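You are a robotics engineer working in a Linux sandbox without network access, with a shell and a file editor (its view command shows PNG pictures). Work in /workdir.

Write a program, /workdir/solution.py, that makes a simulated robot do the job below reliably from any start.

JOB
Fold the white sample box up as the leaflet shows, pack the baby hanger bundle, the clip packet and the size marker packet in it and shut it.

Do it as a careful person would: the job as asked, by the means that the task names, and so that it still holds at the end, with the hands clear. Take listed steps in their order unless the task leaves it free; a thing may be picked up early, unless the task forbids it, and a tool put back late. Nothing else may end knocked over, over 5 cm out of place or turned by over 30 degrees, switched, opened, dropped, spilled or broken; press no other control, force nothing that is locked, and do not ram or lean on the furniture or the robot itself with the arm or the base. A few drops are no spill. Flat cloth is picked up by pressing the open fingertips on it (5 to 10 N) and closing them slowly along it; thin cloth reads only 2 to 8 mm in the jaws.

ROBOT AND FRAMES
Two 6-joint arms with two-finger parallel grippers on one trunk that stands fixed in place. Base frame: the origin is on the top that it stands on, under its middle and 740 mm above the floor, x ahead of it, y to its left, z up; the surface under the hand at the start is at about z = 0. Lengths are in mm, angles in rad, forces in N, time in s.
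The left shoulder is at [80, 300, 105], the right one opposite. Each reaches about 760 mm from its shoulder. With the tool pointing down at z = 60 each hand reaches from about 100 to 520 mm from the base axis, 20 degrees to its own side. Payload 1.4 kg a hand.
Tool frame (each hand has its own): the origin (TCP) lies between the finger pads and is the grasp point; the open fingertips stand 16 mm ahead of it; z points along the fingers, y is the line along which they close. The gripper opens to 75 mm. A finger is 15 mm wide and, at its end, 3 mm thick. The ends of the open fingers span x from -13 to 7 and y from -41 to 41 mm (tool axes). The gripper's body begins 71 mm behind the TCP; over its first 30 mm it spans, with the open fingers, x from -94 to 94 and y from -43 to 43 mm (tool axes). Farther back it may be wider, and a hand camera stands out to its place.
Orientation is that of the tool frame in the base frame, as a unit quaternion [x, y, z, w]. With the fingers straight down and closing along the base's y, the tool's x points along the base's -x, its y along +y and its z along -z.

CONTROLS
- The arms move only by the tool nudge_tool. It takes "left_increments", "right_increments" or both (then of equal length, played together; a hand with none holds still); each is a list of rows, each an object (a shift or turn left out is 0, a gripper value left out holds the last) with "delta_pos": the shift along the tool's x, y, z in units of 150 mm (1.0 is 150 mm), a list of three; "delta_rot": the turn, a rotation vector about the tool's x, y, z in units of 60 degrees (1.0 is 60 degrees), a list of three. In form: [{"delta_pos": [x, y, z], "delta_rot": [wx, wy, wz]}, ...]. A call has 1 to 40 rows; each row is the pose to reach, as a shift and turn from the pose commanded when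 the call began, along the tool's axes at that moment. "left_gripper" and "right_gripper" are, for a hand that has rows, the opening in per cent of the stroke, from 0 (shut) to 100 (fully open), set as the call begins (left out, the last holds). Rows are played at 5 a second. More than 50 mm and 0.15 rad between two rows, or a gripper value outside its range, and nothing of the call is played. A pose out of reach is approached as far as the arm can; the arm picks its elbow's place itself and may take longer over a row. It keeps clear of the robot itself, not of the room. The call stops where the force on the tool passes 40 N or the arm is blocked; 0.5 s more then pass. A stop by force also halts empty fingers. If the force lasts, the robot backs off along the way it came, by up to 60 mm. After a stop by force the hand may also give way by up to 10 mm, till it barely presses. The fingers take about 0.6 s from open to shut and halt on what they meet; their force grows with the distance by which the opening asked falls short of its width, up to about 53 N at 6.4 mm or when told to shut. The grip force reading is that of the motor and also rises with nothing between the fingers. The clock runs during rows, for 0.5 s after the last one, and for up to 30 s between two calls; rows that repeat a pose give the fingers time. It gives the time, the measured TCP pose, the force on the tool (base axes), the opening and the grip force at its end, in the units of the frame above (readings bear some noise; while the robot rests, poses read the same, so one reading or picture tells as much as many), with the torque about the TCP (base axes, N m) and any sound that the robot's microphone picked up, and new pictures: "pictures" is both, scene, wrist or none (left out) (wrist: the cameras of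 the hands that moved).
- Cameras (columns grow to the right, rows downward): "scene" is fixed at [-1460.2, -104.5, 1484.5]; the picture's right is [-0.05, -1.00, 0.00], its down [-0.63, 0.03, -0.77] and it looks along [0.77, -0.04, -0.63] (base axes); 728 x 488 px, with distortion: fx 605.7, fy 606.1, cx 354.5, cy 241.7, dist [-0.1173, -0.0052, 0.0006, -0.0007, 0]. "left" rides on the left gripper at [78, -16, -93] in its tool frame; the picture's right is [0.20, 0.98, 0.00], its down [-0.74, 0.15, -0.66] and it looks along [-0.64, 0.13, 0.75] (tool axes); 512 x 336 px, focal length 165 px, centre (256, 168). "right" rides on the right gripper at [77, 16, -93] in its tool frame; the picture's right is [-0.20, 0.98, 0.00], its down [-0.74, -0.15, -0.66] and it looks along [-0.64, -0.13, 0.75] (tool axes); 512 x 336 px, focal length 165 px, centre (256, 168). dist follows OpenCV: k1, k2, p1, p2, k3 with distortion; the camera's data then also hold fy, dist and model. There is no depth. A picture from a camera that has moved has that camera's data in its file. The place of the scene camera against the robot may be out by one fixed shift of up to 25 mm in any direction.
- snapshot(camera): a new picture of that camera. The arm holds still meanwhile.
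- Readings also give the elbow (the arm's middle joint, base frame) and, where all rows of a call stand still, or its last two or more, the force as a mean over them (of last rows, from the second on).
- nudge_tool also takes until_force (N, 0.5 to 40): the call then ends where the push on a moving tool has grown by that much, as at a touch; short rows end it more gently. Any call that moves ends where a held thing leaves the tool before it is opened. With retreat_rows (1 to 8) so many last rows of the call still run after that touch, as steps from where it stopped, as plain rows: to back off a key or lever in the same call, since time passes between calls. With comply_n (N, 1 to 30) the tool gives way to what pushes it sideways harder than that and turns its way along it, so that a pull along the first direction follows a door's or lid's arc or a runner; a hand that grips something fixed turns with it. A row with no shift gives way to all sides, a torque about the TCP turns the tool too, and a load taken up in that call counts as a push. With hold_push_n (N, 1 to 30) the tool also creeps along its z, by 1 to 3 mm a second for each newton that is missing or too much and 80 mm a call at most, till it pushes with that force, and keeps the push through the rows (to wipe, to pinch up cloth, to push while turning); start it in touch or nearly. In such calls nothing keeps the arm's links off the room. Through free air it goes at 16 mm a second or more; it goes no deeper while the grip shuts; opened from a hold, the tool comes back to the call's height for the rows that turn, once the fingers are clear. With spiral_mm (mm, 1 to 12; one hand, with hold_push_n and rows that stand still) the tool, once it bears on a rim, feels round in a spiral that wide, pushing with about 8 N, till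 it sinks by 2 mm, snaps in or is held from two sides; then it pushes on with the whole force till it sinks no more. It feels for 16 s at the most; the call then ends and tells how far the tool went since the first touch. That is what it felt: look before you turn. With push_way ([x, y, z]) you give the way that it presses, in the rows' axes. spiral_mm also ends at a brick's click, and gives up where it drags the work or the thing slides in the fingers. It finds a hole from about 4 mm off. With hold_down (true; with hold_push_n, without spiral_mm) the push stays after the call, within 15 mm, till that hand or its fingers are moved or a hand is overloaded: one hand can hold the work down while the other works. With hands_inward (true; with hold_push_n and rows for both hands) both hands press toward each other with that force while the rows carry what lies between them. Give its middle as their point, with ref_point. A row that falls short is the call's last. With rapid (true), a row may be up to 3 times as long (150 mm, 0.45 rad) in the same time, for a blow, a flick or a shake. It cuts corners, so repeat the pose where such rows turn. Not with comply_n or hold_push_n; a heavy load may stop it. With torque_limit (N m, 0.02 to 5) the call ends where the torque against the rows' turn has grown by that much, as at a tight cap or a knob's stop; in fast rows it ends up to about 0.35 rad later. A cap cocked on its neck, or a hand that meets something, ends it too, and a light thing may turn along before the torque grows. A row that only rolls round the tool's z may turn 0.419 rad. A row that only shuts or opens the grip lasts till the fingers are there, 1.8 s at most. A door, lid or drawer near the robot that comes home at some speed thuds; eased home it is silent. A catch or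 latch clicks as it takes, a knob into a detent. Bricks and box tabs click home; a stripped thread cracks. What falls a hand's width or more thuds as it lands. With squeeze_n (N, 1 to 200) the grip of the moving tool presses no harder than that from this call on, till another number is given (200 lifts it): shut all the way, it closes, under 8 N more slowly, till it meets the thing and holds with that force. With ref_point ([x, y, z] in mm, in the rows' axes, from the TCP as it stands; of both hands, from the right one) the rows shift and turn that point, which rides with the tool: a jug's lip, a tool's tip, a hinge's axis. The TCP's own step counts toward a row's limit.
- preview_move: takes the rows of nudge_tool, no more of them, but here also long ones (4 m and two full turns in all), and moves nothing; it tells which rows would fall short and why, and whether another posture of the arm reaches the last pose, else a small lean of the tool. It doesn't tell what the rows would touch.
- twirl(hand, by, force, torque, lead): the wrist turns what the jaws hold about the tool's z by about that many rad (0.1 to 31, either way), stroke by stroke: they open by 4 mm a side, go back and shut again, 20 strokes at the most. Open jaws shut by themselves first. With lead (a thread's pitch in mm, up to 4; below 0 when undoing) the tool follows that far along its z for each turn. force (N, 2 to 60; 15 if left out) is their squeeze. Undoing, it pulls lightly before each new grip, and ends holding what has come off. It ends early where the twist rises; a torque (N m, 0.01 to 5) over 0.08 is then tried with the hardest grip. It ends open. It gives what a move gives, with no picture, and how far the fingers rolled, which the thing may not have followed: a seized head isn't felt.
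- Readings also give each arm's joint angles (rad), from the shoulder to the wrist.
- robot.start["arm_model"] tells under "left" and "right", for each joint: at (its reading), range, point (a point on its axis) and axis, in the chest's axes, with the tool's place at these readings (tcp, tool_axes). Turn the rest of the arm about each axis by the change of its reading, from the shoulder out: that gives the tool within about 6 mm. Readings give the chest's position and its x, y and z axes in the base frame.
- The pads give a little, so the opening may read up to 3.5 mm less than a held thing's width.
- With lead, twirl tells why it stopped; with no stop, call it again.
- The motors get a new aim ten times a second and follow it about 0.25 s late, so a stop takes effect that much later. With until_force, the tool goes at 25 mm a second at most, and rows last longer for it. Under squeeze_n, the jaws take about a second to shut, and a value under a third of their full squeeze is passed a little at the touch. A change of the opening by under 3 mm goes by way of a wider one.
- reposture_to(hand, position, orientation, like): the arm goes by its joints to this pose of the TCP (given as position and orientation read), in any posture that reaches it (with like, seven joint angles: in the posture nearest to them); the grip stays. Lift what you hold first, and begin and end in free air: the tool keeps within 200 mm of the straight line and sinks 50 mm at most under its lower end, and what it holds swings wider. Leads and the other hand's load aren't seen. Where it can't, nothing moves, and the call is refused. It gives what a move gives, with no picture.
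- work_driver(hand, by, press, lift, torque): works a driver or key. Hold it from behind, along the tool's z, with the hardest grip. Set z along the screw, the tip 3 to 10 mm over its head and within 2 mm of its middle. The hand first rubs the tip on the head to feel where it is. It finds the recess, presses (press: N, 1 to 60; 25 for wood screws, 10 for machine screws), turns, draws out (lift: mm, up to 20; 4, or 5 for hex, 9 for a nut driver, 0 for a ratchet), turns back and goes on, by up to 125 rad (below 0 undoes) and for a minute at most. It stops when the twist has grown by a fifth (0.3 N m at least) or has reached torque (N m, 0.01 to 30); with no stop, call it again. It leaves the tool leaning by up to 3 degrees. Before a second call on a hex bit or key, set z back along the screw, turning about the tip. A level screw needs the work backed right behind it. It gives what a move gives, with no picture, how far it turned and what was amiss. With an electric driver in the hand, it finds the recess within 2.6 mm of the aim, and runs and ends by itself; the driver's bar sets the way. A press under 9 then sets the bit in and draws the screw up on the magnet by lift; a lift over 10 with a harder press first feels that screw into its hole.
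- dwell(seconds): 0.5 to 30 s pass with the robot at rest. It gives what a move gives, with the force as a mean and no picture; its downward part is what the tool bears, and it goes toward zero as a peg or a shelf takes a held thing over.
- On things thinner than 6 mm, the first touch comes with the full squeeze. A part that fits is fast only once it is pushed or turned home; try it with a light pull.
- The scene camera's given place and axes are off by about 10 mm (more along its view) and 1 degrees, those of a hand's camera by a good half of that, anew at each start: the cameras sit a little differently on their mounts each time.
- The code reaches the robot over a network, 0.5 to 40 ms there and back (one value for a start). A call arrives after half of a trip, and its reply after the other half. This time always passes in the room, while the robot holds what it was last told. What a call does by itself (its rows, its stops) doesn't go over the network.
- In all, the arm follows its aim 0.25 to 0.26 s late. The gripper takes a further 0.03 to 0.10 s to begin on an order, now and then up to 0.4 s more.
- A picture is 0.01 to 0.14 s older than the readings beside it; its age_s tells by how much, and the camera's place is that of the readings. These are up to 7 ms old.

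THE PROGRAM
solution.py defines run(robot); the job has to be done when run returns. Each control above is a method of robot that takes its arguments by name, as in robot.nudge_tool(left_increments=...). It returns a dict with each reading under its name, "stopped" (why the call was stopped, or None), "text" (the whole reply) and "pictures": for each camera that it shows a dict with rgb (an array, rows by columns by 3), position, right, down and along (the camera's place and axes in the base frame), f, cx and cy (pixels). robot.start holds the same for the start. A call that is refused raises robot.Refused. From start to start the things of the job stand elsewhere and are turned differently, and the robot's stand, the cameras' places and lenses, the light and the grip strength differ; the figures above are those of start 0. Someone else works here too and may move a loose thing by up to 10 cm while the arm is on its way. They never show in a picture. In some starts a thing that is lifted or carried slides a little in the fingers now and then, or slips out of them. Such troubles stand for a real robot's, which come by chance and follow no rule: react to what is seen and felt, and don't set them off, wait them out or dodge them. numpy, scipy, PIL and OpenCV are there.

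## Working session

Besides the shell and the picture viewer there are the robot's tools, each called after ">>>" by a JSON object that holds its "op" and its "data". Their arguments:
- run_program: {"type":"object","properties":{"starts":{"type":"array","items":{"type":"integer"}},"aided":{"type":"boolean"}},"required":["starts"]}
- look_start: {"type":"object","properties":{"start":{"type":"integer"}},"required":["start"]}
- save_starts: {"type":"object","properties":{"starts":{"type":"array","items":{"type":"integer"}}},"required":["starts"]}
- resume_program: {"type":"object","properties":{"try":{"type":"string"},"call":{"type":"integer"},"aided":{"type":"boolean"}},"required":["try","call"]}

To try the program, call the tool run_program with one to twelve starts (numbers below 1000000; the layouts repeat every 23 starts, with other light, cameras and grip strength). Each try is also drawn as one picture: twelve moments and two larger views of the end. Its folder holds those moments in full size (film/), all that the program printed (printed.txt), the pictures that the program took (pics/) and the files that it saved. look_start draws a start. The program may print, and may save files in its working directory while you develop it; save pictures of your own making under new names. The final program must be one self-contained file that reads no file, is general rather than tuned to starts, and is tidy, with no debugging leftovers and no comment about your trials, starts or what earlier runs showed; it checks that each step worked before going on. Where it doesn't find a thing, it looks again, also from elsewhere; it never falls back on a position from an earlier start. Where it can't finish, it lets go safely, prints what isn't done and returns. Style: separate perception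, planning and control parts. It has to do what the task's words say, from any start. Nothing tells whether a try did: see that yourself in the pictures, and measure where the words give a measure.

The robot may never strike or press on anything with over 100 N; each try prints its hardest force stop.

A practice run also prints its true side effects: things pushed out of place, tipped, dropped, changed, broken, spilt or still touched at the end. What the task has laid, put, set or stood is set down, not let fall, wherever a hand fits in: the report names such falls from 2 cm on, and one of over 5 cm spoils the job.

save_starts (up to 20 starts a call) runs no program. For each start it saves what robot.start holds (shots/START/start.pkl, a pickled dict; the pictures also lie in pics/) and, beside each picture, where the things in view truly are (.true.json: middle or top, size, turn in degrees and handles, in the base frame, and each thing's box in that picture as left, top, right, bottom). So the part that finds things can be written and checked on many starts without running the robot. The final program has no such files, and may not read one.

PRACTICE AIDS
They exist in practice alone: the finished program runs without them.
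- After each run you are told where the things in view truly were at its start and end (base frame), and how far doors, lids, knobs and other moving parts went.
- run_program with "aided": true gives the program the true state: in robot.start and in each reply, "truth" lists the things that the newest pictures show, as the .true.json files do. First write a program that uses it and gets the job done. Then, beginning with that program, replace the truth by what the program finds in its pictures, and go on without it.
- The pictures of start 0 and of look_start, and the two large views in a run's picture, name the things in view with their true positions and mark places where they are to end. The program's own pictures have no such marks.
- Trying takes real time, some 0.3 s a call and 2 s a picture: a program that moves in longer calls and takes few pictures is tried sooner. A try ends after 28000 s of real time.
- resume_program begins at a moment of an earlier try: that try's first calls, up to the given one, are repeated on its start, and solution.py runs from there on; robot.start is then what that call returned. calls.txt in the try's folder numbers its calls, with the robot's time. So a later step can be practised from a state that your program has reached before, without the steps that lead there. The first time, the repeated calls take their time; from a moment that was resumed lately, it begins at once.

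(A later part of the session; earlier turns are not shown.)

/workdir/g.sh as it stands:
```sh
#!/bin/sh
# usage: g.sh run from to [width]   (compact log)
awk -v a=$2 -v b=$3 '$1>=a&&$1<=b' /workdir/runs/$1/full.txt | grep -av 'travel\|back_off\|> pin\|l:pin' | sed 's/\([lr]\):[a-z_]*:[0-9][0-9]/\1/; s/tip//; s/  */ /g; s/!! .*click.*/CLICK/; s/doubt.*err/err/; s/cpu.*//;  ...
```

```bash
cd /workdir && n=$(grep -a "== 8" runs/068_start9/full.txt | cut -d' ' -f1); awk -v n=$n '$1>=n' runs/068_start9/full.txt | grep -a "==\| > \|choice\|BAD\|trying" | grep -av "rest\|back_off" | head -24 | tr '\n' ';' | cut -c1-900; echo;  n=$(grep -a "> stroke right lid" runs/068_start9/full.txt | sed -n 1p | cut -d' ' -f1); ./g.sh 068_start9 $n $((n+36)) 90; awk '{if($2-t<0.75&&$4=="dwell"&&0)print; t=$2}' runs/068_start9/calls.txt | head -2
```

```text
616 == 8 fold the wings t1180;616  > slide (700 -85 50);629  > stroke right lid wing;629    choice 0.1 Style(along=0, lean=0, flip=0);659  > stroke right lid wing;659    choice 0.1 Style(along=0, lean=0, flip=0);680  > stroke right lid wing;680    choice 0.1 Style(along=0, lean=0, flip=0);702  > stroke right lid wing;702    choice 0.2 Style(along=0, lean=0, flip=0);747  > stroke right lid wing;747    choice 0.2 Style(along=22, lean=0, flip=0);768  > stroke right lid wing;768    choice 0.3 Style(along=22, lean=0, flip=0);813  > stroke right lid wing;813    choice 0.6 Style(along=0, lean=15, flip=0);835  > stroke right lid wing;835    choice 0.6 Style(along=0, lean=15, flip=0);    checkpoint('step');say('==',D.step,what,'t%.0f'%D.clock);step();

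629 read [626, 629] agree 0.67/234 err(1.3 -1.7 0.8) fw90-3 
629 > stroke right lid wing
629 choice 0.1 S(0, 0, 0)
633 r07 [138 254 23] e[-1 0 -1]0d F[2 -3 0] g62.8 
634 r24 [132 253 3] e[-1 -1 4]1d F[0 -2 3] g62.8 
635 r91 [132 253 1] e[-1 -1 0]1d F[-4 1 15] g62.8 
636 r14 [127 252 1] e[1 -3 -1]1d F[3 0 17] g56.0 (698 -79 51)
637 r18 [123 252 13] e[-1 -2 -1]2d F[3 -1 18] g50.1 (699 -80 51) rlw=29
639 r29 [139 249 34] e[12 -5 19]5d F[1 0 -2] g46.8 (698 -80 51) rlw=9
640 r32 [156 234 66] e[19 -19 38]8d F[0 -1 -3] g75.0 
641 r34 [165 237 68] e[24 -16 41]9d F[-4 3 -3] g75.0 
642 r07 [162 238 68] e[21 -16 41]8d F[-3 4 -2] g69.7 
643 r24 [161 238 41] e[23 -16 42]8d F[-1 -1 2] g69.7 
644 r23 [142 236 45] e[23 -17 35]8d F[3 -4 0] g69.7 
645 r24 [142 237 37] e[23 -16 38]8d F[0 0 2] g69.7 
646 r23 [139 239 45] e[25 -15 34]8d F[4 -3 0] g69.7 
647 r24 [139 239 36] e[25 -15 37]8d F[1 0 2] g69.7 
648 r91 [168 234 15] e[30 -19 14]8d F[-5 4 -1] g69.7 
649 r14 [161 232 11] e[28 -18 9]8d F[3 -2 0] g45.9 (697 -80 52) rlw=6
650 r18 [137 242 15] e[3 -5 1]2d F[3 -4 2] g30.9 (696 -81 53)
651 r29 [146 242 32] e[11 -5 17]4d F[1 1 -3] g31.0 
652 r31 [146 240 45] e[20 -7 26]7d F[1 1 -4] g31.0 
653 r32 [167 229 66] e[21 -17 38]8d F[-3 3 -2] g75.1 
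654 r34 [171 229 114] e[20 -17 42]10d F[-3 3 -2] g75.1 
656 read [656] agree 0.83/131 err(3.1 -0.7 0.4) fw90-3 rlw7+3 
659 read [656, 659] agree 0.76/354 err(1.2 -0.5 0.2) fw90-3 
659 > stroke right lid wing
659 choice 0.1 S(0, 0, 0)
663 r07 [161 248 53] e[18 -5 22]5d F[0 -1 1] g69.9 
664 r24 [161 244 22] e[20 -9 23]5d F[-2 -1 2] g69.9 
665 r23 [145 243 30] e[21 -10 19]5d F[4 -4 0] g69.9 
```

```bash
cd /workdir && n=$(grep -a "== 9" runs/068_start13/full.txt | cut -d' ' -f1); ./g.sh 068_start13 $n 922 110 | head -40; ./g.sh 068_start7 55 73 200 | cut -c1-200; grep -a "calibrated\|leaflet" runs/068_start*/full.txt | cut -c10-150
```

```text
804 read [801, 804] agree 0.89/245 err(-3.0 0.8 -0.3) wt86+3 iw93-3 rlw88-5 
804 == 9 fold the tuck t1498
804 > slide (649 -54 37)
804 > rest left
808 r82 [-113 5 32] e[2 3 -3]1d F[0 -4 1] g36.0 
809 r33 [-113 4 32] e[2 2 -4]1d F[-1 -2 1] g2.4 
810 r84 [-113 4 31] e[-3 1 -4]1d F[0 -6 2] g2.4 (650 -56 38)
811 r86 [-113 4 31] e[-3 1 -4]1d F[0 -5 1] g27.9 
812 r87 [-112 -1 84] e[-1 -4 -4]1d F[0 0 -2] g27.9 
814 read [814] agree 0.65/95 err(-0.2 -0.6 -0.1) wt86+3 iw93-3 rlw88-5 
814 > stroke tuck
814 choice 0.9 S(0, 0, 0)
818 r07 [-5 357 20] e[-5 0 -3]0d F[0 0 0] g62.2 
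819 r24 [-1 348 3] e[-1 -2 4]0d F[1 -1 12] g61.7 
820 r91 [-1 350 2] e[-2 -1 1]1d F[0 -3 18] g61.7 
821 r91 [-1 349 2] e[-2 -1 0]0d F[-1 2 18] g61.7 
822 r14 [-2 346 2] e[-2 1 0]0d F[0 3 19] g55.9 (650 -55 38)
823 r18 [-2 342 14] e[-2 0 0]1d F[-1 3 21] g48.2 t=30
825 r29 [-1 345 16] e[-2 2 2]2d F[-1 4 3] g44.5 (650 -56 38)
826 r32 [0 357 28] e[-1 2 2]1d F[1 -2 -1] g75.2 (652 -56 38) t=11
827 r34 [-3 358 24] e[-3 0 -2]1d F[3 -1 2] g75.2 
828 r07 [-1 356 24] e[-1 -2 -2]1d F[3 -1 1] g69.9 
829 r24 [-1 353 3] e[-1 -2 5]0d F[2 -3 13] g69.9 
830 r23 [-1 355 9] e[-1 -3 -1]1d F[-1 -3 -4] g69.9 
831 r24 [0 355 4] e[0 0 0]0d F[1 -1 2] g69.8 
831 trying again, as a move was stopped in row 2 (right hand): the force on the tool passed its limit at 40 N 
835 read [835] agree 0.88/158 err(-2.6 0.4 -0.5) fw90-12 wt86+3 iw93-3 rlw88+3 
838 read [835, 838] agree 0.87/268 err(-2.6 -1.0 -0.5) fw90-12 wt86+3 iw93-3 rlw88+3 
838 BAD look err(-2.6 -1.0 -0.5) fw90-12 wt86+3 iw93-3 rlw88+3
838 > stroke tuck
838 choice 2.6 S(-55, 15, 0)
842 r07 [-56 358 33] e[-1 1 0]0d F[2 -2 0] g68.6 
843 !! right hand out of reach, approached as far as the arm can: row 2 (row 2: the arm would meet the robot's
844 r24 [-52 355 23] e[0 0 0]0d F[0 -1 0] g68.6 
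844 trying again, as a move fell short
848 read [848] agree 0.78/186 err(-2.3 -0.3 -0.5) fw90-10 wt86+3 iw93-3 
851 read [848, 851] agree 0.77/294 err(-2.2 -1.2 -0.5) fw90-11 wt86+3 iw93-3 rlw88+3 
851 BAD look err(-2.2 -1.2 -0.5) fw90-11 wt86+3 iw93-3 rlw88+3
851 > stroke tuck
851 choice 2.5 S(-55, 15, 0)
73 FAIL step 0 Failure('the pictures of the left hand do not agree on where the box is') [('find_all', 2694), ('survey', 2081), ('calibrate', 2112)]
73 Traceback (most recent call last):
73 sim 145 real 282 
start0/full.txt:24  leaflet (524 231 -47) (512 222 -48)
start0/full.txt:54  calibrated right [ 0.  -0.1  0.2 -2.9 -1.6  0.3  0.4  0.2  0.2  2.3 -4.  -3.8  0.1 -0.3  0.   0.   0.   2.2] err(3.6 -10.
start0/full.txt:73  calibrated left [-0.4  0.3  0.6  0.5  0.3  0.7  0.  -0.1  0.2  4.1 -3.5  5.6  0.2 -1.  -0.  21.9 -0.1 -2.9] err(-0.1 0.1 
start0/full.txt:74  leaflet (524 231 -48) (525 227 -48)
start1/full.txt:24  leaflet (463 278 -37) (461 271 -37)
start1/full.txt:54  calibrated right [-0.   0.6  0.7 -2.1  1.9 -1.8 -0.4 -0.1 -0.5  1.7  4.9  2.8 -0.1 -1.1 -0.  -0.  -0.   2.5] err(5.7 -2.2
start1/full.txt:73  calibrated left [  0.4   0.6   0.1  -3.3   0.1  -0.5  -0.1  -0.4   0.   -2.6  -4.2   9.6   0.   -0.7   0.  -10.6   4.1   
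start1/full.txt:74  leaflet (461 280 -36) (461 277 -37)
start10/full.txt:24  leaflet (450 213 -46) (458 214 -47)
start10/full.txt:55  calibrated right [-0.   0.6  0.4  1.3 -0.   1.2  0.4 -0.4  0.1  3.7 -6.   3.1 -0.  -1.  -0.  -0.  -0.   0.2] err(-6.4 4.
start10/full.txt:74  calibrated left [ -0.5   0.4   0.2  -2.2   0.8  -5.1   0.2   0.2  -0.2   5.3  -1.9  -5.1   0.1  -0.8  -0.  -12.8   7.4  
start10/full.txt:75  leaflet (452 211 -47) (452 209 -47)
start13/full.txt:24  leaflet (447 273 -30) (458 267 -30)
start13/full.txt:54  calibrated right [ 0.   0.4  0.3 -0.3  1.5 -0.6  0.7 -0.2  0.8 -5.1  1.8  4.1 -0.1 -0.8  0.   0.   0.   0.9] err(3.7 -0.
start13/full.txt:73  calibrated left [ 0.5  0.6  0.7  1.2 -0.5  2.5 -0.   0.4 -0.4  0.4 -2.9 15.1  0.1 -0.7  0.   7.3  3.  -2.6] err(-0.0 0.0
start13/full.txt:74  leaflet (452 272 -30) (453 270 -29)
start15/full.txt:24  leaflet (512 315 -46) (518 313 -46)
start15/full.txt:54  calibrated right [ 0.   0.7  0.2  0.7 -0.1  2.4  0.8  0.4  0.2 -3.8  2.4  0.1  0.1 -1.   0.  -0.   0.   0.9] err(-2.7 2.
start15/full.txt:73  calibrated left [  0.4   0.4  -0.   -1.7  -0.9  -0.8  -0.2  -0.2  -0.4  -1.9  -6.   -7.6   0.2  -0.8   0.  -10.1   3.8  
start15/full.txt:74  leaflet (512 315 -46) (510 312 -45)
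start17/full.txt:24  leaflet (457 229 -49) (470 231 -48)
start17/full.txt:54  calibrated right [-0.   0.5  0.6  2.4  0.8  2.5  0.1  0.2  0.6  1.4  0.8  9.3 -0.1 -0.8 -0.   0.  -0.   0.1] err(-3.4 11
start17/full.txt:73  calibrated left [  0.    0.3   0.1  -4.1   0.3  -0.1   0.2   0.1   0.3  -3.4  -5.7  -0.9  -0.3  -0.4   0.  -28.1   5.8  
start17/full.txt:74  leaflet (457 229 -48) (458 225 -48)
start20/full.txt:24  leaflet (540 294 -29) (549 296 -29)
start20/full.txt:54  calibrated right [ 0.   0.4  0.4  1.  -0.   0.5 -0.1 -0.2  0.3  2.1 -5.2 -3.6  0.  -0.9  0.   0.   0.   0.2] err(-3.6 4.
start20/full.txt:73  calibrated left [ -0.2   0.5  -0.7  -4.1   0.1  -0.7   0.3  -0.2  -0.1  -8.9   2.7   3.2  -0.2  -0.2  -0.  -20.3   6.1  
start20/full.txt:74  leaflet (542 296 -29) (546 292 -29)
start3/full.txt:24  leaflet (471 289 -44) (489 286 -46)
start3/full.txt:54  calibrated right [ 0.   0.6  0.4  0.9  2.1  5.6  0.4  0.4  0.7 -2.6 -0.8 -0.2 -0.2 -1.1  0.  -0.   0.  -0.4] err(2.9 9.6 
start3/full.txt:73  calibrated left [  0.5   0.2   0.3  -1.6  -0.1  -0.1  -0.5   1.1  -0.    4.2   0.7   5.4  -0.1  -0.5   0.  -14.2   8.   -
start3/full.txt:74  leaflet (475 289 -45) (477 289 -46)
start4/full.txt:24  leaflet (417 253 -45) (408 250 -45)
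start4/full.txt:55  calibrated right [-0.   0.4  0.4 -1.2 -0.3 -4.3  0.6  0.6 -0.1  5.2 -0.1 -1.1  0.2 -1.1 -0.  -0.  -0.   1.4] err(-2.3 -5.
start4/full.txt:74  calibrated left [-0.7  0.6 -0.1  0.5  0.4 -0.4  0.6  0.2  0.   3.7 -2.7  0.1  0.2 -0.8 -0.  12.2 -0.1 -2. ] err(-0.0 0.1 
start4/full.txt:75  leaflet (417 253 -45) (417 251 -46)
start6/full.txt:24  leaflet (411 251 -43) (421 254 -44)
start6/full.txt:54  calibrated right [-0.   0.4  0.3  1.9  0.8  0.8  0.   0.4 -0.2 -0.9  1.4 -8.6  0.  -0.8 -0.   0.   0.  -0.1] err(6.0 -7.0
start6/full.txt:73  calibrated left [ -0.3   0.4   0.6  -1.6   1.5  -2.2  -0.4   0.    0.1   4.8  -6.8  -5.8   0.2  -1.   -0.  -13.7   1.6   
start6/full.txt:74  leaflet (413 253 -44) (409 250 -43)
start7/full.txt:24  leaflet (390 206 -49) (398 220 -49)
start7/full.txt:54  calibrated right [ 0.   0.   0.3  5.1 -1.3 -1.6 -0.2  0.   0.4 -1.3 -5.3 -5.8 -0.4 -0.2  0.   0.   0.  -2.5] err(-17.2 16
start7/full.txt:    w=s.world;r=old(s,hand);say(' calibrated',hand,w.errors[hand],box_error(w.box)[0])
start9/full.txt:24  leaflet (390 320 -45) (391 329 -45)
start9/full.txt:54  calibrated right [ 0.  -0.2  0.1  3.  -2.8  0.4  0.4  0.8 -0.4 -5.2  4.1 -1.7  0.2 -0.   0.  -0.  -0.  -1.2] err(-11.8 4.
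start9/full.txt:73  calibrated left [ -0.4   0.7  -0.2  -1.7  -1.    1.7   0.6   0.1  -0.2   0.1   1.   10.5   0.   -0.5  -0.  -11.    1.6   
start9/full.txt:74  leaflet (388 322 -46) (391 318 -46)
```

```bash
cd /workdir && wc src/*.py && cat src/a_geometry.py
```

```text
   409   2160  16674 src/a_geometry.py
   546   3641  31068 src/b_perception.py
   878   5528  44673 src/c_planning.py
   206   1076   9807 src/d_control.py
   161    913   8692 src/e_looking.py
   429   2466  23531 src/f_skills.py
   219    912   9728 src/g_job.py
  2848  16696 144173 total
"""Fold the white sample box, pack three things in it and shut it.

Parts: geometry (poses, arm and box models), perception, planning, control and the job.
Lengths are in mm. Angles are in degrees, except for joint angles, which are in radians.
"""
import contextlib
import copy
import itertools
import re
from typing import NamedTuple

import cv2
import numpy as np
from scipy.linalg import block_diag
from scipy.sparse import csr_matrix
from scipy.sparse.csgraph import dijkstra
from scipy.spatial import KDTree
from scipy.spatial.distance import cdist
from scipy.spatial.transform import Rotation

# ======================================================================================
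# Geometry: poses
# ======================================================================================

X, Y, Z = np.eye(3)


class Failure(Exception):
    """A step could not be done."""


def sind(angle):
    return np.sin(np.radians(angle))


def cosd(angle):
    return np.cos(np.radians(angle))


def wrap(angle):
    return (angle + 180.0) % 360.0 - 180.0


def unit(v):
    return np.asarray(v, float) / np.linalg.norm(v, axis=-1, keepdims=True)


def pose(rotation=np.eye(3), position=(0, 0, 0)):
    T = np.eye(4)
    T[:3, :3], T[:3, 3] = rotation, position
    return T


def shift(x=0.0, y=0.0, z=0.0):
    return pose(position=(x, y, z))


def turn(axis, angle, at=(0, 0, 0)):
    """The turn by an angle about an axis through a point."""
    R = cv2.Rodrigues(unit(axis) * np.radians(angle))[0]
    return pose(R, np.asarray(at, float) - R @ at)


def flat_pose(x, y, yaw):
    return shift(x, y) @ turn(Z, yaw)


def yaw_of(T):
    return np.degrees(np.arctan2(T[1, 0], T[0, 0]))


def inverse(T):
    return pose(T[:3, :3].T, -T[:3, :3].T @ T[:3, 3])


def apply(T, points):
    return np.asarray(points, float) @ T[:3, :3].T + T[:3, 3]


def rotation_vector(R):
    return Rotation.from_matrix(R).as_rotvec()


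def between(A, B, share):
    step = cv2.Rodrigues(rotation_vector(A[:3, :3].T @ B[:3, :3]) * share)[0]
    return pose(A[:3, :3] @ step, A[:3, 3] * (1 - share) + B[:3, 3] * share)


def small_motion(values):
    return pose(cv2.Rodrigues(np.radians(values[:3]))[0], values[3:6])


def screws(axes, points):
    """Turns by one degree about axes through points, as rows: the turn and the motion of the origin."""
    return np.radians(np.concatenate([axes, np.cross(points, axes)], -1))


def frame_screws(T):
    """The six parts of a small motion of a frame, as such rows."""
    return np.vstack([screws(T[:3, :3].T, T[:3, 3]), np.c_[np.zeros((3, 3)), T[:3, :3].T]])


def gap(A, B):
    """Distance and angle between two poses."""
    cosine = (np.trace(A[:3, :3].T @ B[:3, :3]) - 1) / 2
    return np.linalg.norm(A[:3, 3] - B[:3, 3]), np.degrees(np.arccos(np.clip(cosine, -1, 1)))


# ======================================================================================
# Geometry: the arms
# ======================================================================================

HANDS = ('left', 'right')
ARM_BASE = {'left': np.array([60.0, 300.0, 105.0]), 'right': np.array([60.0, -300.0, 105.0])}
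LINKS = np.array([[0, 0, 0], [20, 0, 0], [0, 0, 264], [-60, 0, 245], [0, 0, 74.3], [0, 0, 0]])
JOINT_AXES = np.array([Z, Y, Y, Y, -X, Z])
JOINT_CROSS = np.cross(np.eye(3), JOINT_AXES[:, None])
WRIST_TO_TCP = np.array([45.0, 0.0, 165.6])
JOINT_LOW = np.array([-2.58, -1.535, 0.45, -1.535, -1.535, -2.059])
JOINT_HIGH = np.array([2.58, 2.059, 3.054, 1.535, 1.535, 2.059])
JOINT_STIFFNESS = np.array([80.0, 80.0, 80.0, 10.0, 10.0, 10.0])
MAX_GIVE = 90.0
STROKE = 75.0
FINGERTIP = np.array([-6.0, 0.0, 16.0])
DOWN = pose(np.diag([-1.0, 1.0, -1.0]))


def chain(hand, q):
    """The points and axes of the joints and the pose of the tool, for one or many postures."""
    angles = np.asarray(q)[..., None, None]
    steps = np.zeros(angles.shape[:-2] + (4, 4))
    steps[..., :3, :3] = np.eye(3) + np.sin(angles) * JOINT_CROSS + (1 - np.cos(angles)) * (JOINT_CROSS @ JOINT_CROSS)
    steps[..., :3, 3], steps[..., 3, 3] = LINKS, 1.0
    steps[..., 0, :3, 3] = ARM_BASE[hand]
    for k in range(1, 6):
        steps[..., k, :, :] = steps[..., k - 1, :, :] @ steps[..., k, :, :]
    axes = (steps[..., :3, :3] @ JOINT_AXES[..., None])[..., 0]
    return steps[..., :3, 3], axes, steps[..., 5, :, :] @ shift(*WRIST_TO_TCP)


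def tool_pose(hand, q):
    return chain(hand, q)[2]


def joints_for(hand, poses):
    """Joint angles for a tool pose or an array of them; NaN where it is out of reach."""
    poses = np.asarray(poses)
    x_axis, z_axis = poses[..., :3, 0], poses[..., :3, 2]
    wrist = poses[..., :3, 3] - poses[..., :3, :3] @ WRIST_TO_TCP - ARM_BASE[hand]
    swing = np.arctan2(wrist[..., 1], wrist[..., 0])
    c, s = np.cos(swing), np.sin(swing)
    sideways = np.arcsin(np.clip(c * z_axis[..., 1] - s * z_axis[..., 0], -1, 1))
    pitch = np.arctan2(c * z_axis[..., 0] + s * z_axis[..., 1], z_axis[..., 2])
    pitch = (pitch + np.pi / 4) % (2 * np.pi) - np.pi / 4
    unrolled = np.stack([c * np.cos(pitch), s * np.cos(pitch), -np.sin(pitch)], -1)
    roll = np.arctan2((x_axis * np.cross(z_axis, unrolled)).sum(-1), (x_axis * unrolled).sum(-1))
    upper, fore, last = LINKS[2, 2], np.linalg.norm(LINKS[3]), LINKS[4, 2]
    out = np.hypot(wrist[..., 0], wrist[..., 1]) - LINKS[1, 0] - last * np.sin(pitch)
    up = wrist[..., 2] - last * np.cos(pitch)
    cosine = (out ** 2 + up ** 2 - upper ** 2 - fore ** 2) / (2 * upper * fore)
    bend = np.where(np.abs(cosine) <= 1, np.arccos(np.clip(cosine, -1, 1)), np.nan)
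    shoulder = np.arctan2(out, up) - np.arctan2(fore * np.sin(bend), upper + fore * np.cos(bend))
    elbow = bend + np.arctan2(-LINKS[3, 0], LINKS[3, 2])
    return np.stack([swing, shoulder, elbow, pitch - shoulder - elbow, sideways, roll], -1)


def joint_margin(q):
    """Degrees left to the nearest joint limit."""
    return np.nan_to_num(np.degrees(np.minimum(q - JOINT_LOW, JOINT_HIGH - q).min(-1)), nan=-90.0)


def compliance(hand, q, point):
    """How far a point of the tool gives way to a force, in mm a newton."""
    points, axes, tool = chain(hand, q)
    levers = np.cross(axes, apply(tool, point) - points)
    return levers.T @ (levers / JOINT_STIFFNESS[:, None]) / 1000.0


def joint_give(hand, q, force, point):
    """How far the soft joints must be overdriven for a force at a point of the tool; for one or many postures."""
    points, axes, tool = chain(hand, q)
    where = (tool[..., :3, :3] @ np.asarray(point)[..., None])[..., 0] + tool[..., :3, 3]
    moments = np.cross((where[..., None, :] - points) / 1000.0, np.asarray(force)[..., None, :])
    give = (moments * axes).sum(-1) / JOINT_STIFFNESS
    lead = np.linalg.norm(tool_pose(hand, q + give)[..., :3, 3] - tool[..., :3, 3], axis=-1, keepdims=True)
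    return give * np.minimum(1.0, MAX_GIVE / np.maximum(lead, 1.0))


# A hand's errors are 18 numbers: the offsets of its joints (degrees), then a small motion of its camera on the mount
# and one of the arm's base.
USUAL_ERRORS = np.r_[np.zeros(12), 0.0, -0.65, 0.0, np.zeros(3)]
ERROR_SPREAD = np.array([0.8, 0.4, 0.4, 2.2, 2.2, 2.2, 0.5, 0.5, 0.5, 4, 4, 7, 0.25, 0.25, 0.01, 7, 7, 2])
WRIST_SAG = 0.011 * np.array([0, 0, 0, 1, 1, 0])


def joint_errors(hand, q, errors):
    """How far the joints stand beyond their readings: by their offsets, and as the wrist sags under the hand."""
    points, axes, _ = chain(hand, q)
    levers = (np.cross(Z, points[..., 5:, :] + 43 * axes[..., 5:, :] - points) * axes).sum(-1)
    return np.radians(errors[:6] + WRIST_SAG * levers)


def base_error(hand, errors):
    return shift(*ARM_BASE[hand]) @ small_motion(errors[12:]) @ shift(*-ARM_BASE[hand])


def other_hand(hand):
    return HANDS[hand == 'left']


# ======================================================================================
# Geometry: the box
# ======================================================================================
# Box frame: origin under the middle of the floor, x to its right, y toward the lid.
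# Crease frame of a panel: x along its crease, y into the panel, z out of its inner face.

CARD = 3.0


class Slab:
    """A convex plate: an outline in the x-y plane and a thickness about that plane."""

    def __init__(self, outline, thickness):
        self.outline = np.c_[np.array(outline, float)[:, :2], np.zeros(len(outline))]
        self.sides = np.roll(self.outline, -1, 0) - self.outline
        outward = unit(np.cross(self.sides, Z))
        self.outward = outward * np.sign(((self.outline - self.outline.mean(0)) * outward).sum(1))[:, None]
        self.normals = np.vstack([self.outward, Z, -Z])
        self.limits = np.r_[(self.outline * self.outward).sum(1), thickness / 2, thickness / 2]
        self.low, self.high = self.outline.min(0) - Z * thickness / 2, self.outline.max(0) + Z * thickness / 2

    def holds(self, frame, points):
        return (apply(inverse(frame), points) @ self.normals.T <= self.limits).all(-1)

    def distance(self, frame, points):
        """The distance of points from the slab's bounding block."""
        local = (points - frame[:3, 3]) @ frame[:3, :3]
        return beyond(np.maximum(self.low - local, local - self.high))

    def depth(self, frame, eye, rays):
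        """How far each ray goes till it meets the slab."""
        normals = self.normals @ frame[:3, :3].T
        slopes = rays @ normals.T
        reach = (self.limits - normals @ (eye - frame[:3, 3])) / np.where(slopes == 0, 1e-9, slopes)
        enter = np.where(slopes < 0, reach, 0).max(1)
        return np.where(enter < np.where(slopes >= 0, reach, np.inf).min(1), enter, np.inf)


def beyond(outside):
    """Signed distance from a block, given how far outside a point is along each of its axes."""
    return np.linalg.norm(np.maximum(outside, 0), axis=-1) + np.minimum(outside.max(-1), 0)


class Panel(Slab):
    """A panel of the blank, given by its crease and its outline as the blank lies flat."""

    def __init__(self, parent, crease, outward, outline):
        outward = np.array([*outward, 0.0])
        self.parent = parent
        self.flat = pose(np.stack([np.cross(outward, Z), outward, Z], 1), (*crease, CARD / 2))
        super().__init__(apply(inverse(self.flat), np.c_[outline, np.zeros(len(outline))]), CARD)
        self.length = self.high[1]


def symmetric(right_half):
    return right_half + [(-x, y) for x, y in reversed(right_half)]


def make_panels():
    panels = {
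        'floor': Panel(None, (0, 0), (0, 1), symmetric([(111.5, -91.5), (111.5, 91.5)])),
        'front wall': Panel('floor', (0, -91.5), (0, -1), symmetric([(111.8, -91.5), (111.8, -149.7)])),
        'wall top': Panel('front wall', (0, -149.7), (0, -1), symmetric([(109.2, -149.7), (109.2, -156.5)])),
        'inner wall': Panel('wall top', (0, -156.5), (0, -1), symmetric([(109.2, -156.5), (106.3, -212.8)])),
        'back wall': Panel('floor', (0, 91.5), (0, 1), symmetric([(111.5, 91.5), (111.5, 149.6)])),
        'lid': Panel('back wall', (0, 149.6), (0, 1), symmetric([(107.3, 149.6), (107.3, 323.0)])),
        'tuck': Panel('lid', (0, 323.0), (0, 1), symmetric([(102.5, 323.0), (90.8, 373.1)])),
    }
    side = [(111.5, -88.2), (169.9, -88.2), (169.9, 88.2), (111.5, 88.2)]
    ear = [(114.3, 88.2), (168.0, 88.2), (168.0, 128.3), (158.0, 148.4), (114.3, 148.4)]
    wing = [(107.1, 155.9), (121.2, 159.5), (135.8, 173.5), (157.4, 211.2), (157.4, 297.1), (107.1, 317.0)]
    for name, s in (('left', -1), ('right', 1)):
        panels[f'{name} side'] = Panel('floor', (s * 111.5, 0), (s, 0), [(s * x, y) for x, y in side])
        panels[f'{name} lid wing'] = Panel('lid', (s * 107.1, 254.0), (s, 0), [(s * x, y) for x, y in wing])
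        for end, e in (('front', -1), ('back', 1)):
            panels[f'{name} {end} ear'] = Panel(f'{name} side', (s * 141.0, e * 88.2), (0, e),
                                                [(s * x, e * y) for x, y in ear])
    return panels


PANELS = make_panels()
CREASES = [name for name in PANELS if name != 'floor']
STEPS = {name: inverse(PANELS[p.parent].flat) @ p.flat for name, p in PANELS.items() if p.parent}
SIDES = ('left side', 'right side')
FRONT_EARS = ('left front ear', 'right front ear')
BACK_EARS = ('left back ear', 'right back ear')
WINGS = ('left lid wing', 'right lid wing')
FRONT = ('front wall', 'wall top', 'inner wall')


def hangs_on(name, crease):
    return name is not None and (name == crease or hangs_on(PANELS[name].parent, crease))


# For each crease, which panels turn with it.
TURNS_WITH = {crease: np.array([hangs_on(name, crease) for name in PANELS]) for crease in PANELS}


class Box:
    """Where the box lies and how far each crease is folded."""

    def __init__(self, place, angles=None):
        self.place = place
        self.angles = {name: 0.0 for name in CREASES} | dict(angles or {})

    def folded(self, angles):
        return Box(self.place, self.angles | angles)

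    def moved(self, place):
        return Box(place, self.angles)

    @property
    def swing(self):
        """How far the lid has turned in all, from lying flat behind the box (0) to shut (180)."""
        return self.angles['back wall'] + self.angles['lid']

    @property
    def locked(self):
        """Whether the inner wall is rolled over, so that it holds the front wall, its ears and the sides."""
        return self.angles['front wall'] > 78 and sum(self.angles[name] for name in FRONT) > 250

    def swung(self, swing):
        """The box with its lid swung further over; the back wall goes first, till it stands upright."""
        wall = min(90.0, swing - self.angles['lid'])
        return self.folded({'back wall': wall, 'lid': swing - wall})

    def crease(self, name):
        """The crease frame that a panel would have if it were not folded."""
        return self.panel(PANELS[name].parent) @ STEPS[name]

    def panel(self, name):
        if name == 'floor':
            return self.place @ PANELS[name].flat
        return self.crease(name) @ turn(X, self.angles[name])

    def frames(self):
        """The frames of all panels, in the order of PANELS."""
        frames = {'floor': self.panel('floor')}
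        for name in CREASES:
            frames[name] = frames[PANELS[name].parent] @ STEPS[name] @ turn(X, self.angles[name])
        return np.array([frames[name] for name in PANELS])

    def shape(self):
        return list(zip(self.moved(np.eye(4)).frames(), PANELS.values()))


# ======================================================================================
# Geometry: the leaflet and the things to pack
# ======================================================================================
# A shape is a list of slabs, each with its frame.

LEAFLET_WIDTH, LEAFLET_DEPTH, LEAFLET_HEIGHT, LEAFLET_LEAN = 420.0, 193.0, 265.0, 21.0
ITEM_HEIGHT = 17.0


def block(length, width, height, frame=np.eye(4)):
    return frame @ shift(z=height / 2), Slab(symmetric([(length / 2, -width / 2), (length / 2, width / 2)]), height)


def wire(points, width):
    """The shape of a bent wire that lies on the table."""
    points = np.array(points, float)
    return [block(np.linalg.norm(b - a) + width / 2, width, ITEM_HEIGHT,
                  flat_pose(*(a + b) / 2, np.degrees(np.arctan2(*(b - a)[::-1]))))
            for a, b in zip(points, points[1:])]


def placed_shape(place, shape):
    return [(place @ frame, slab) for frame, slab in shape]


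def outline_points(shape, spacing=12.0):
    """Points all along the edges of a shape."""
    return np.vstack([apply(frame, np.linspace(start, start + side, int(np.linalg.norm(side) / spacing) + 2))
                      for frame, slab in shape for start, side in zip(slab.outline, slab.sides)])


def make_leaflet():
    slope = LEAFLET_HEIGHT / cosd(LEAFLET_LEAN)
    face = shift(y=-LEAFLET_DEPTH / 2) @ turn(X, 90 - LEAFLET_LEAN) @ shift(y=slope / 2)
    return [block(LEAFLET_WIDTH, slope, 1.0, face), block(LEAFLET_WIDTH, LEAFLET_DEPTH, 1.0)]


class Item(NamedTuple):
    """A thing to pack. The jaws close along its y, on a part of the given width whose middle is at grip_y."""
    shape: list
    width: float
    grip_y: float
    solid: bool


LEAFLET = make_leaflet()
HANGER_FRAME = [(0, -5), (80, 23), (87, 32), (82, 41.5), (-82, 41.5), (-87, 32), (-80, 23), (0, -5)]
HANGER_HOOK = [(0, -5), (2, -16), (12, -23), (12, -35), (2, -42), (-9, -38), (-13, -29)]
ITEMS = {
    'baby hanger bundle': Item(wire(HANGER_FRAME, 6.0) + wire(HANGER_HOOK, 6.0), 6.0, 41.5, False),
    'clip packet': Item([block(85.0, 45.0, ITEM_HEIGHT)], 45.0, 0.0, True),
    'size marker packet': Item([block(70.0, 40.0, ITEM_HEIGHT)], 40.0, 0.0, True),
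}
```

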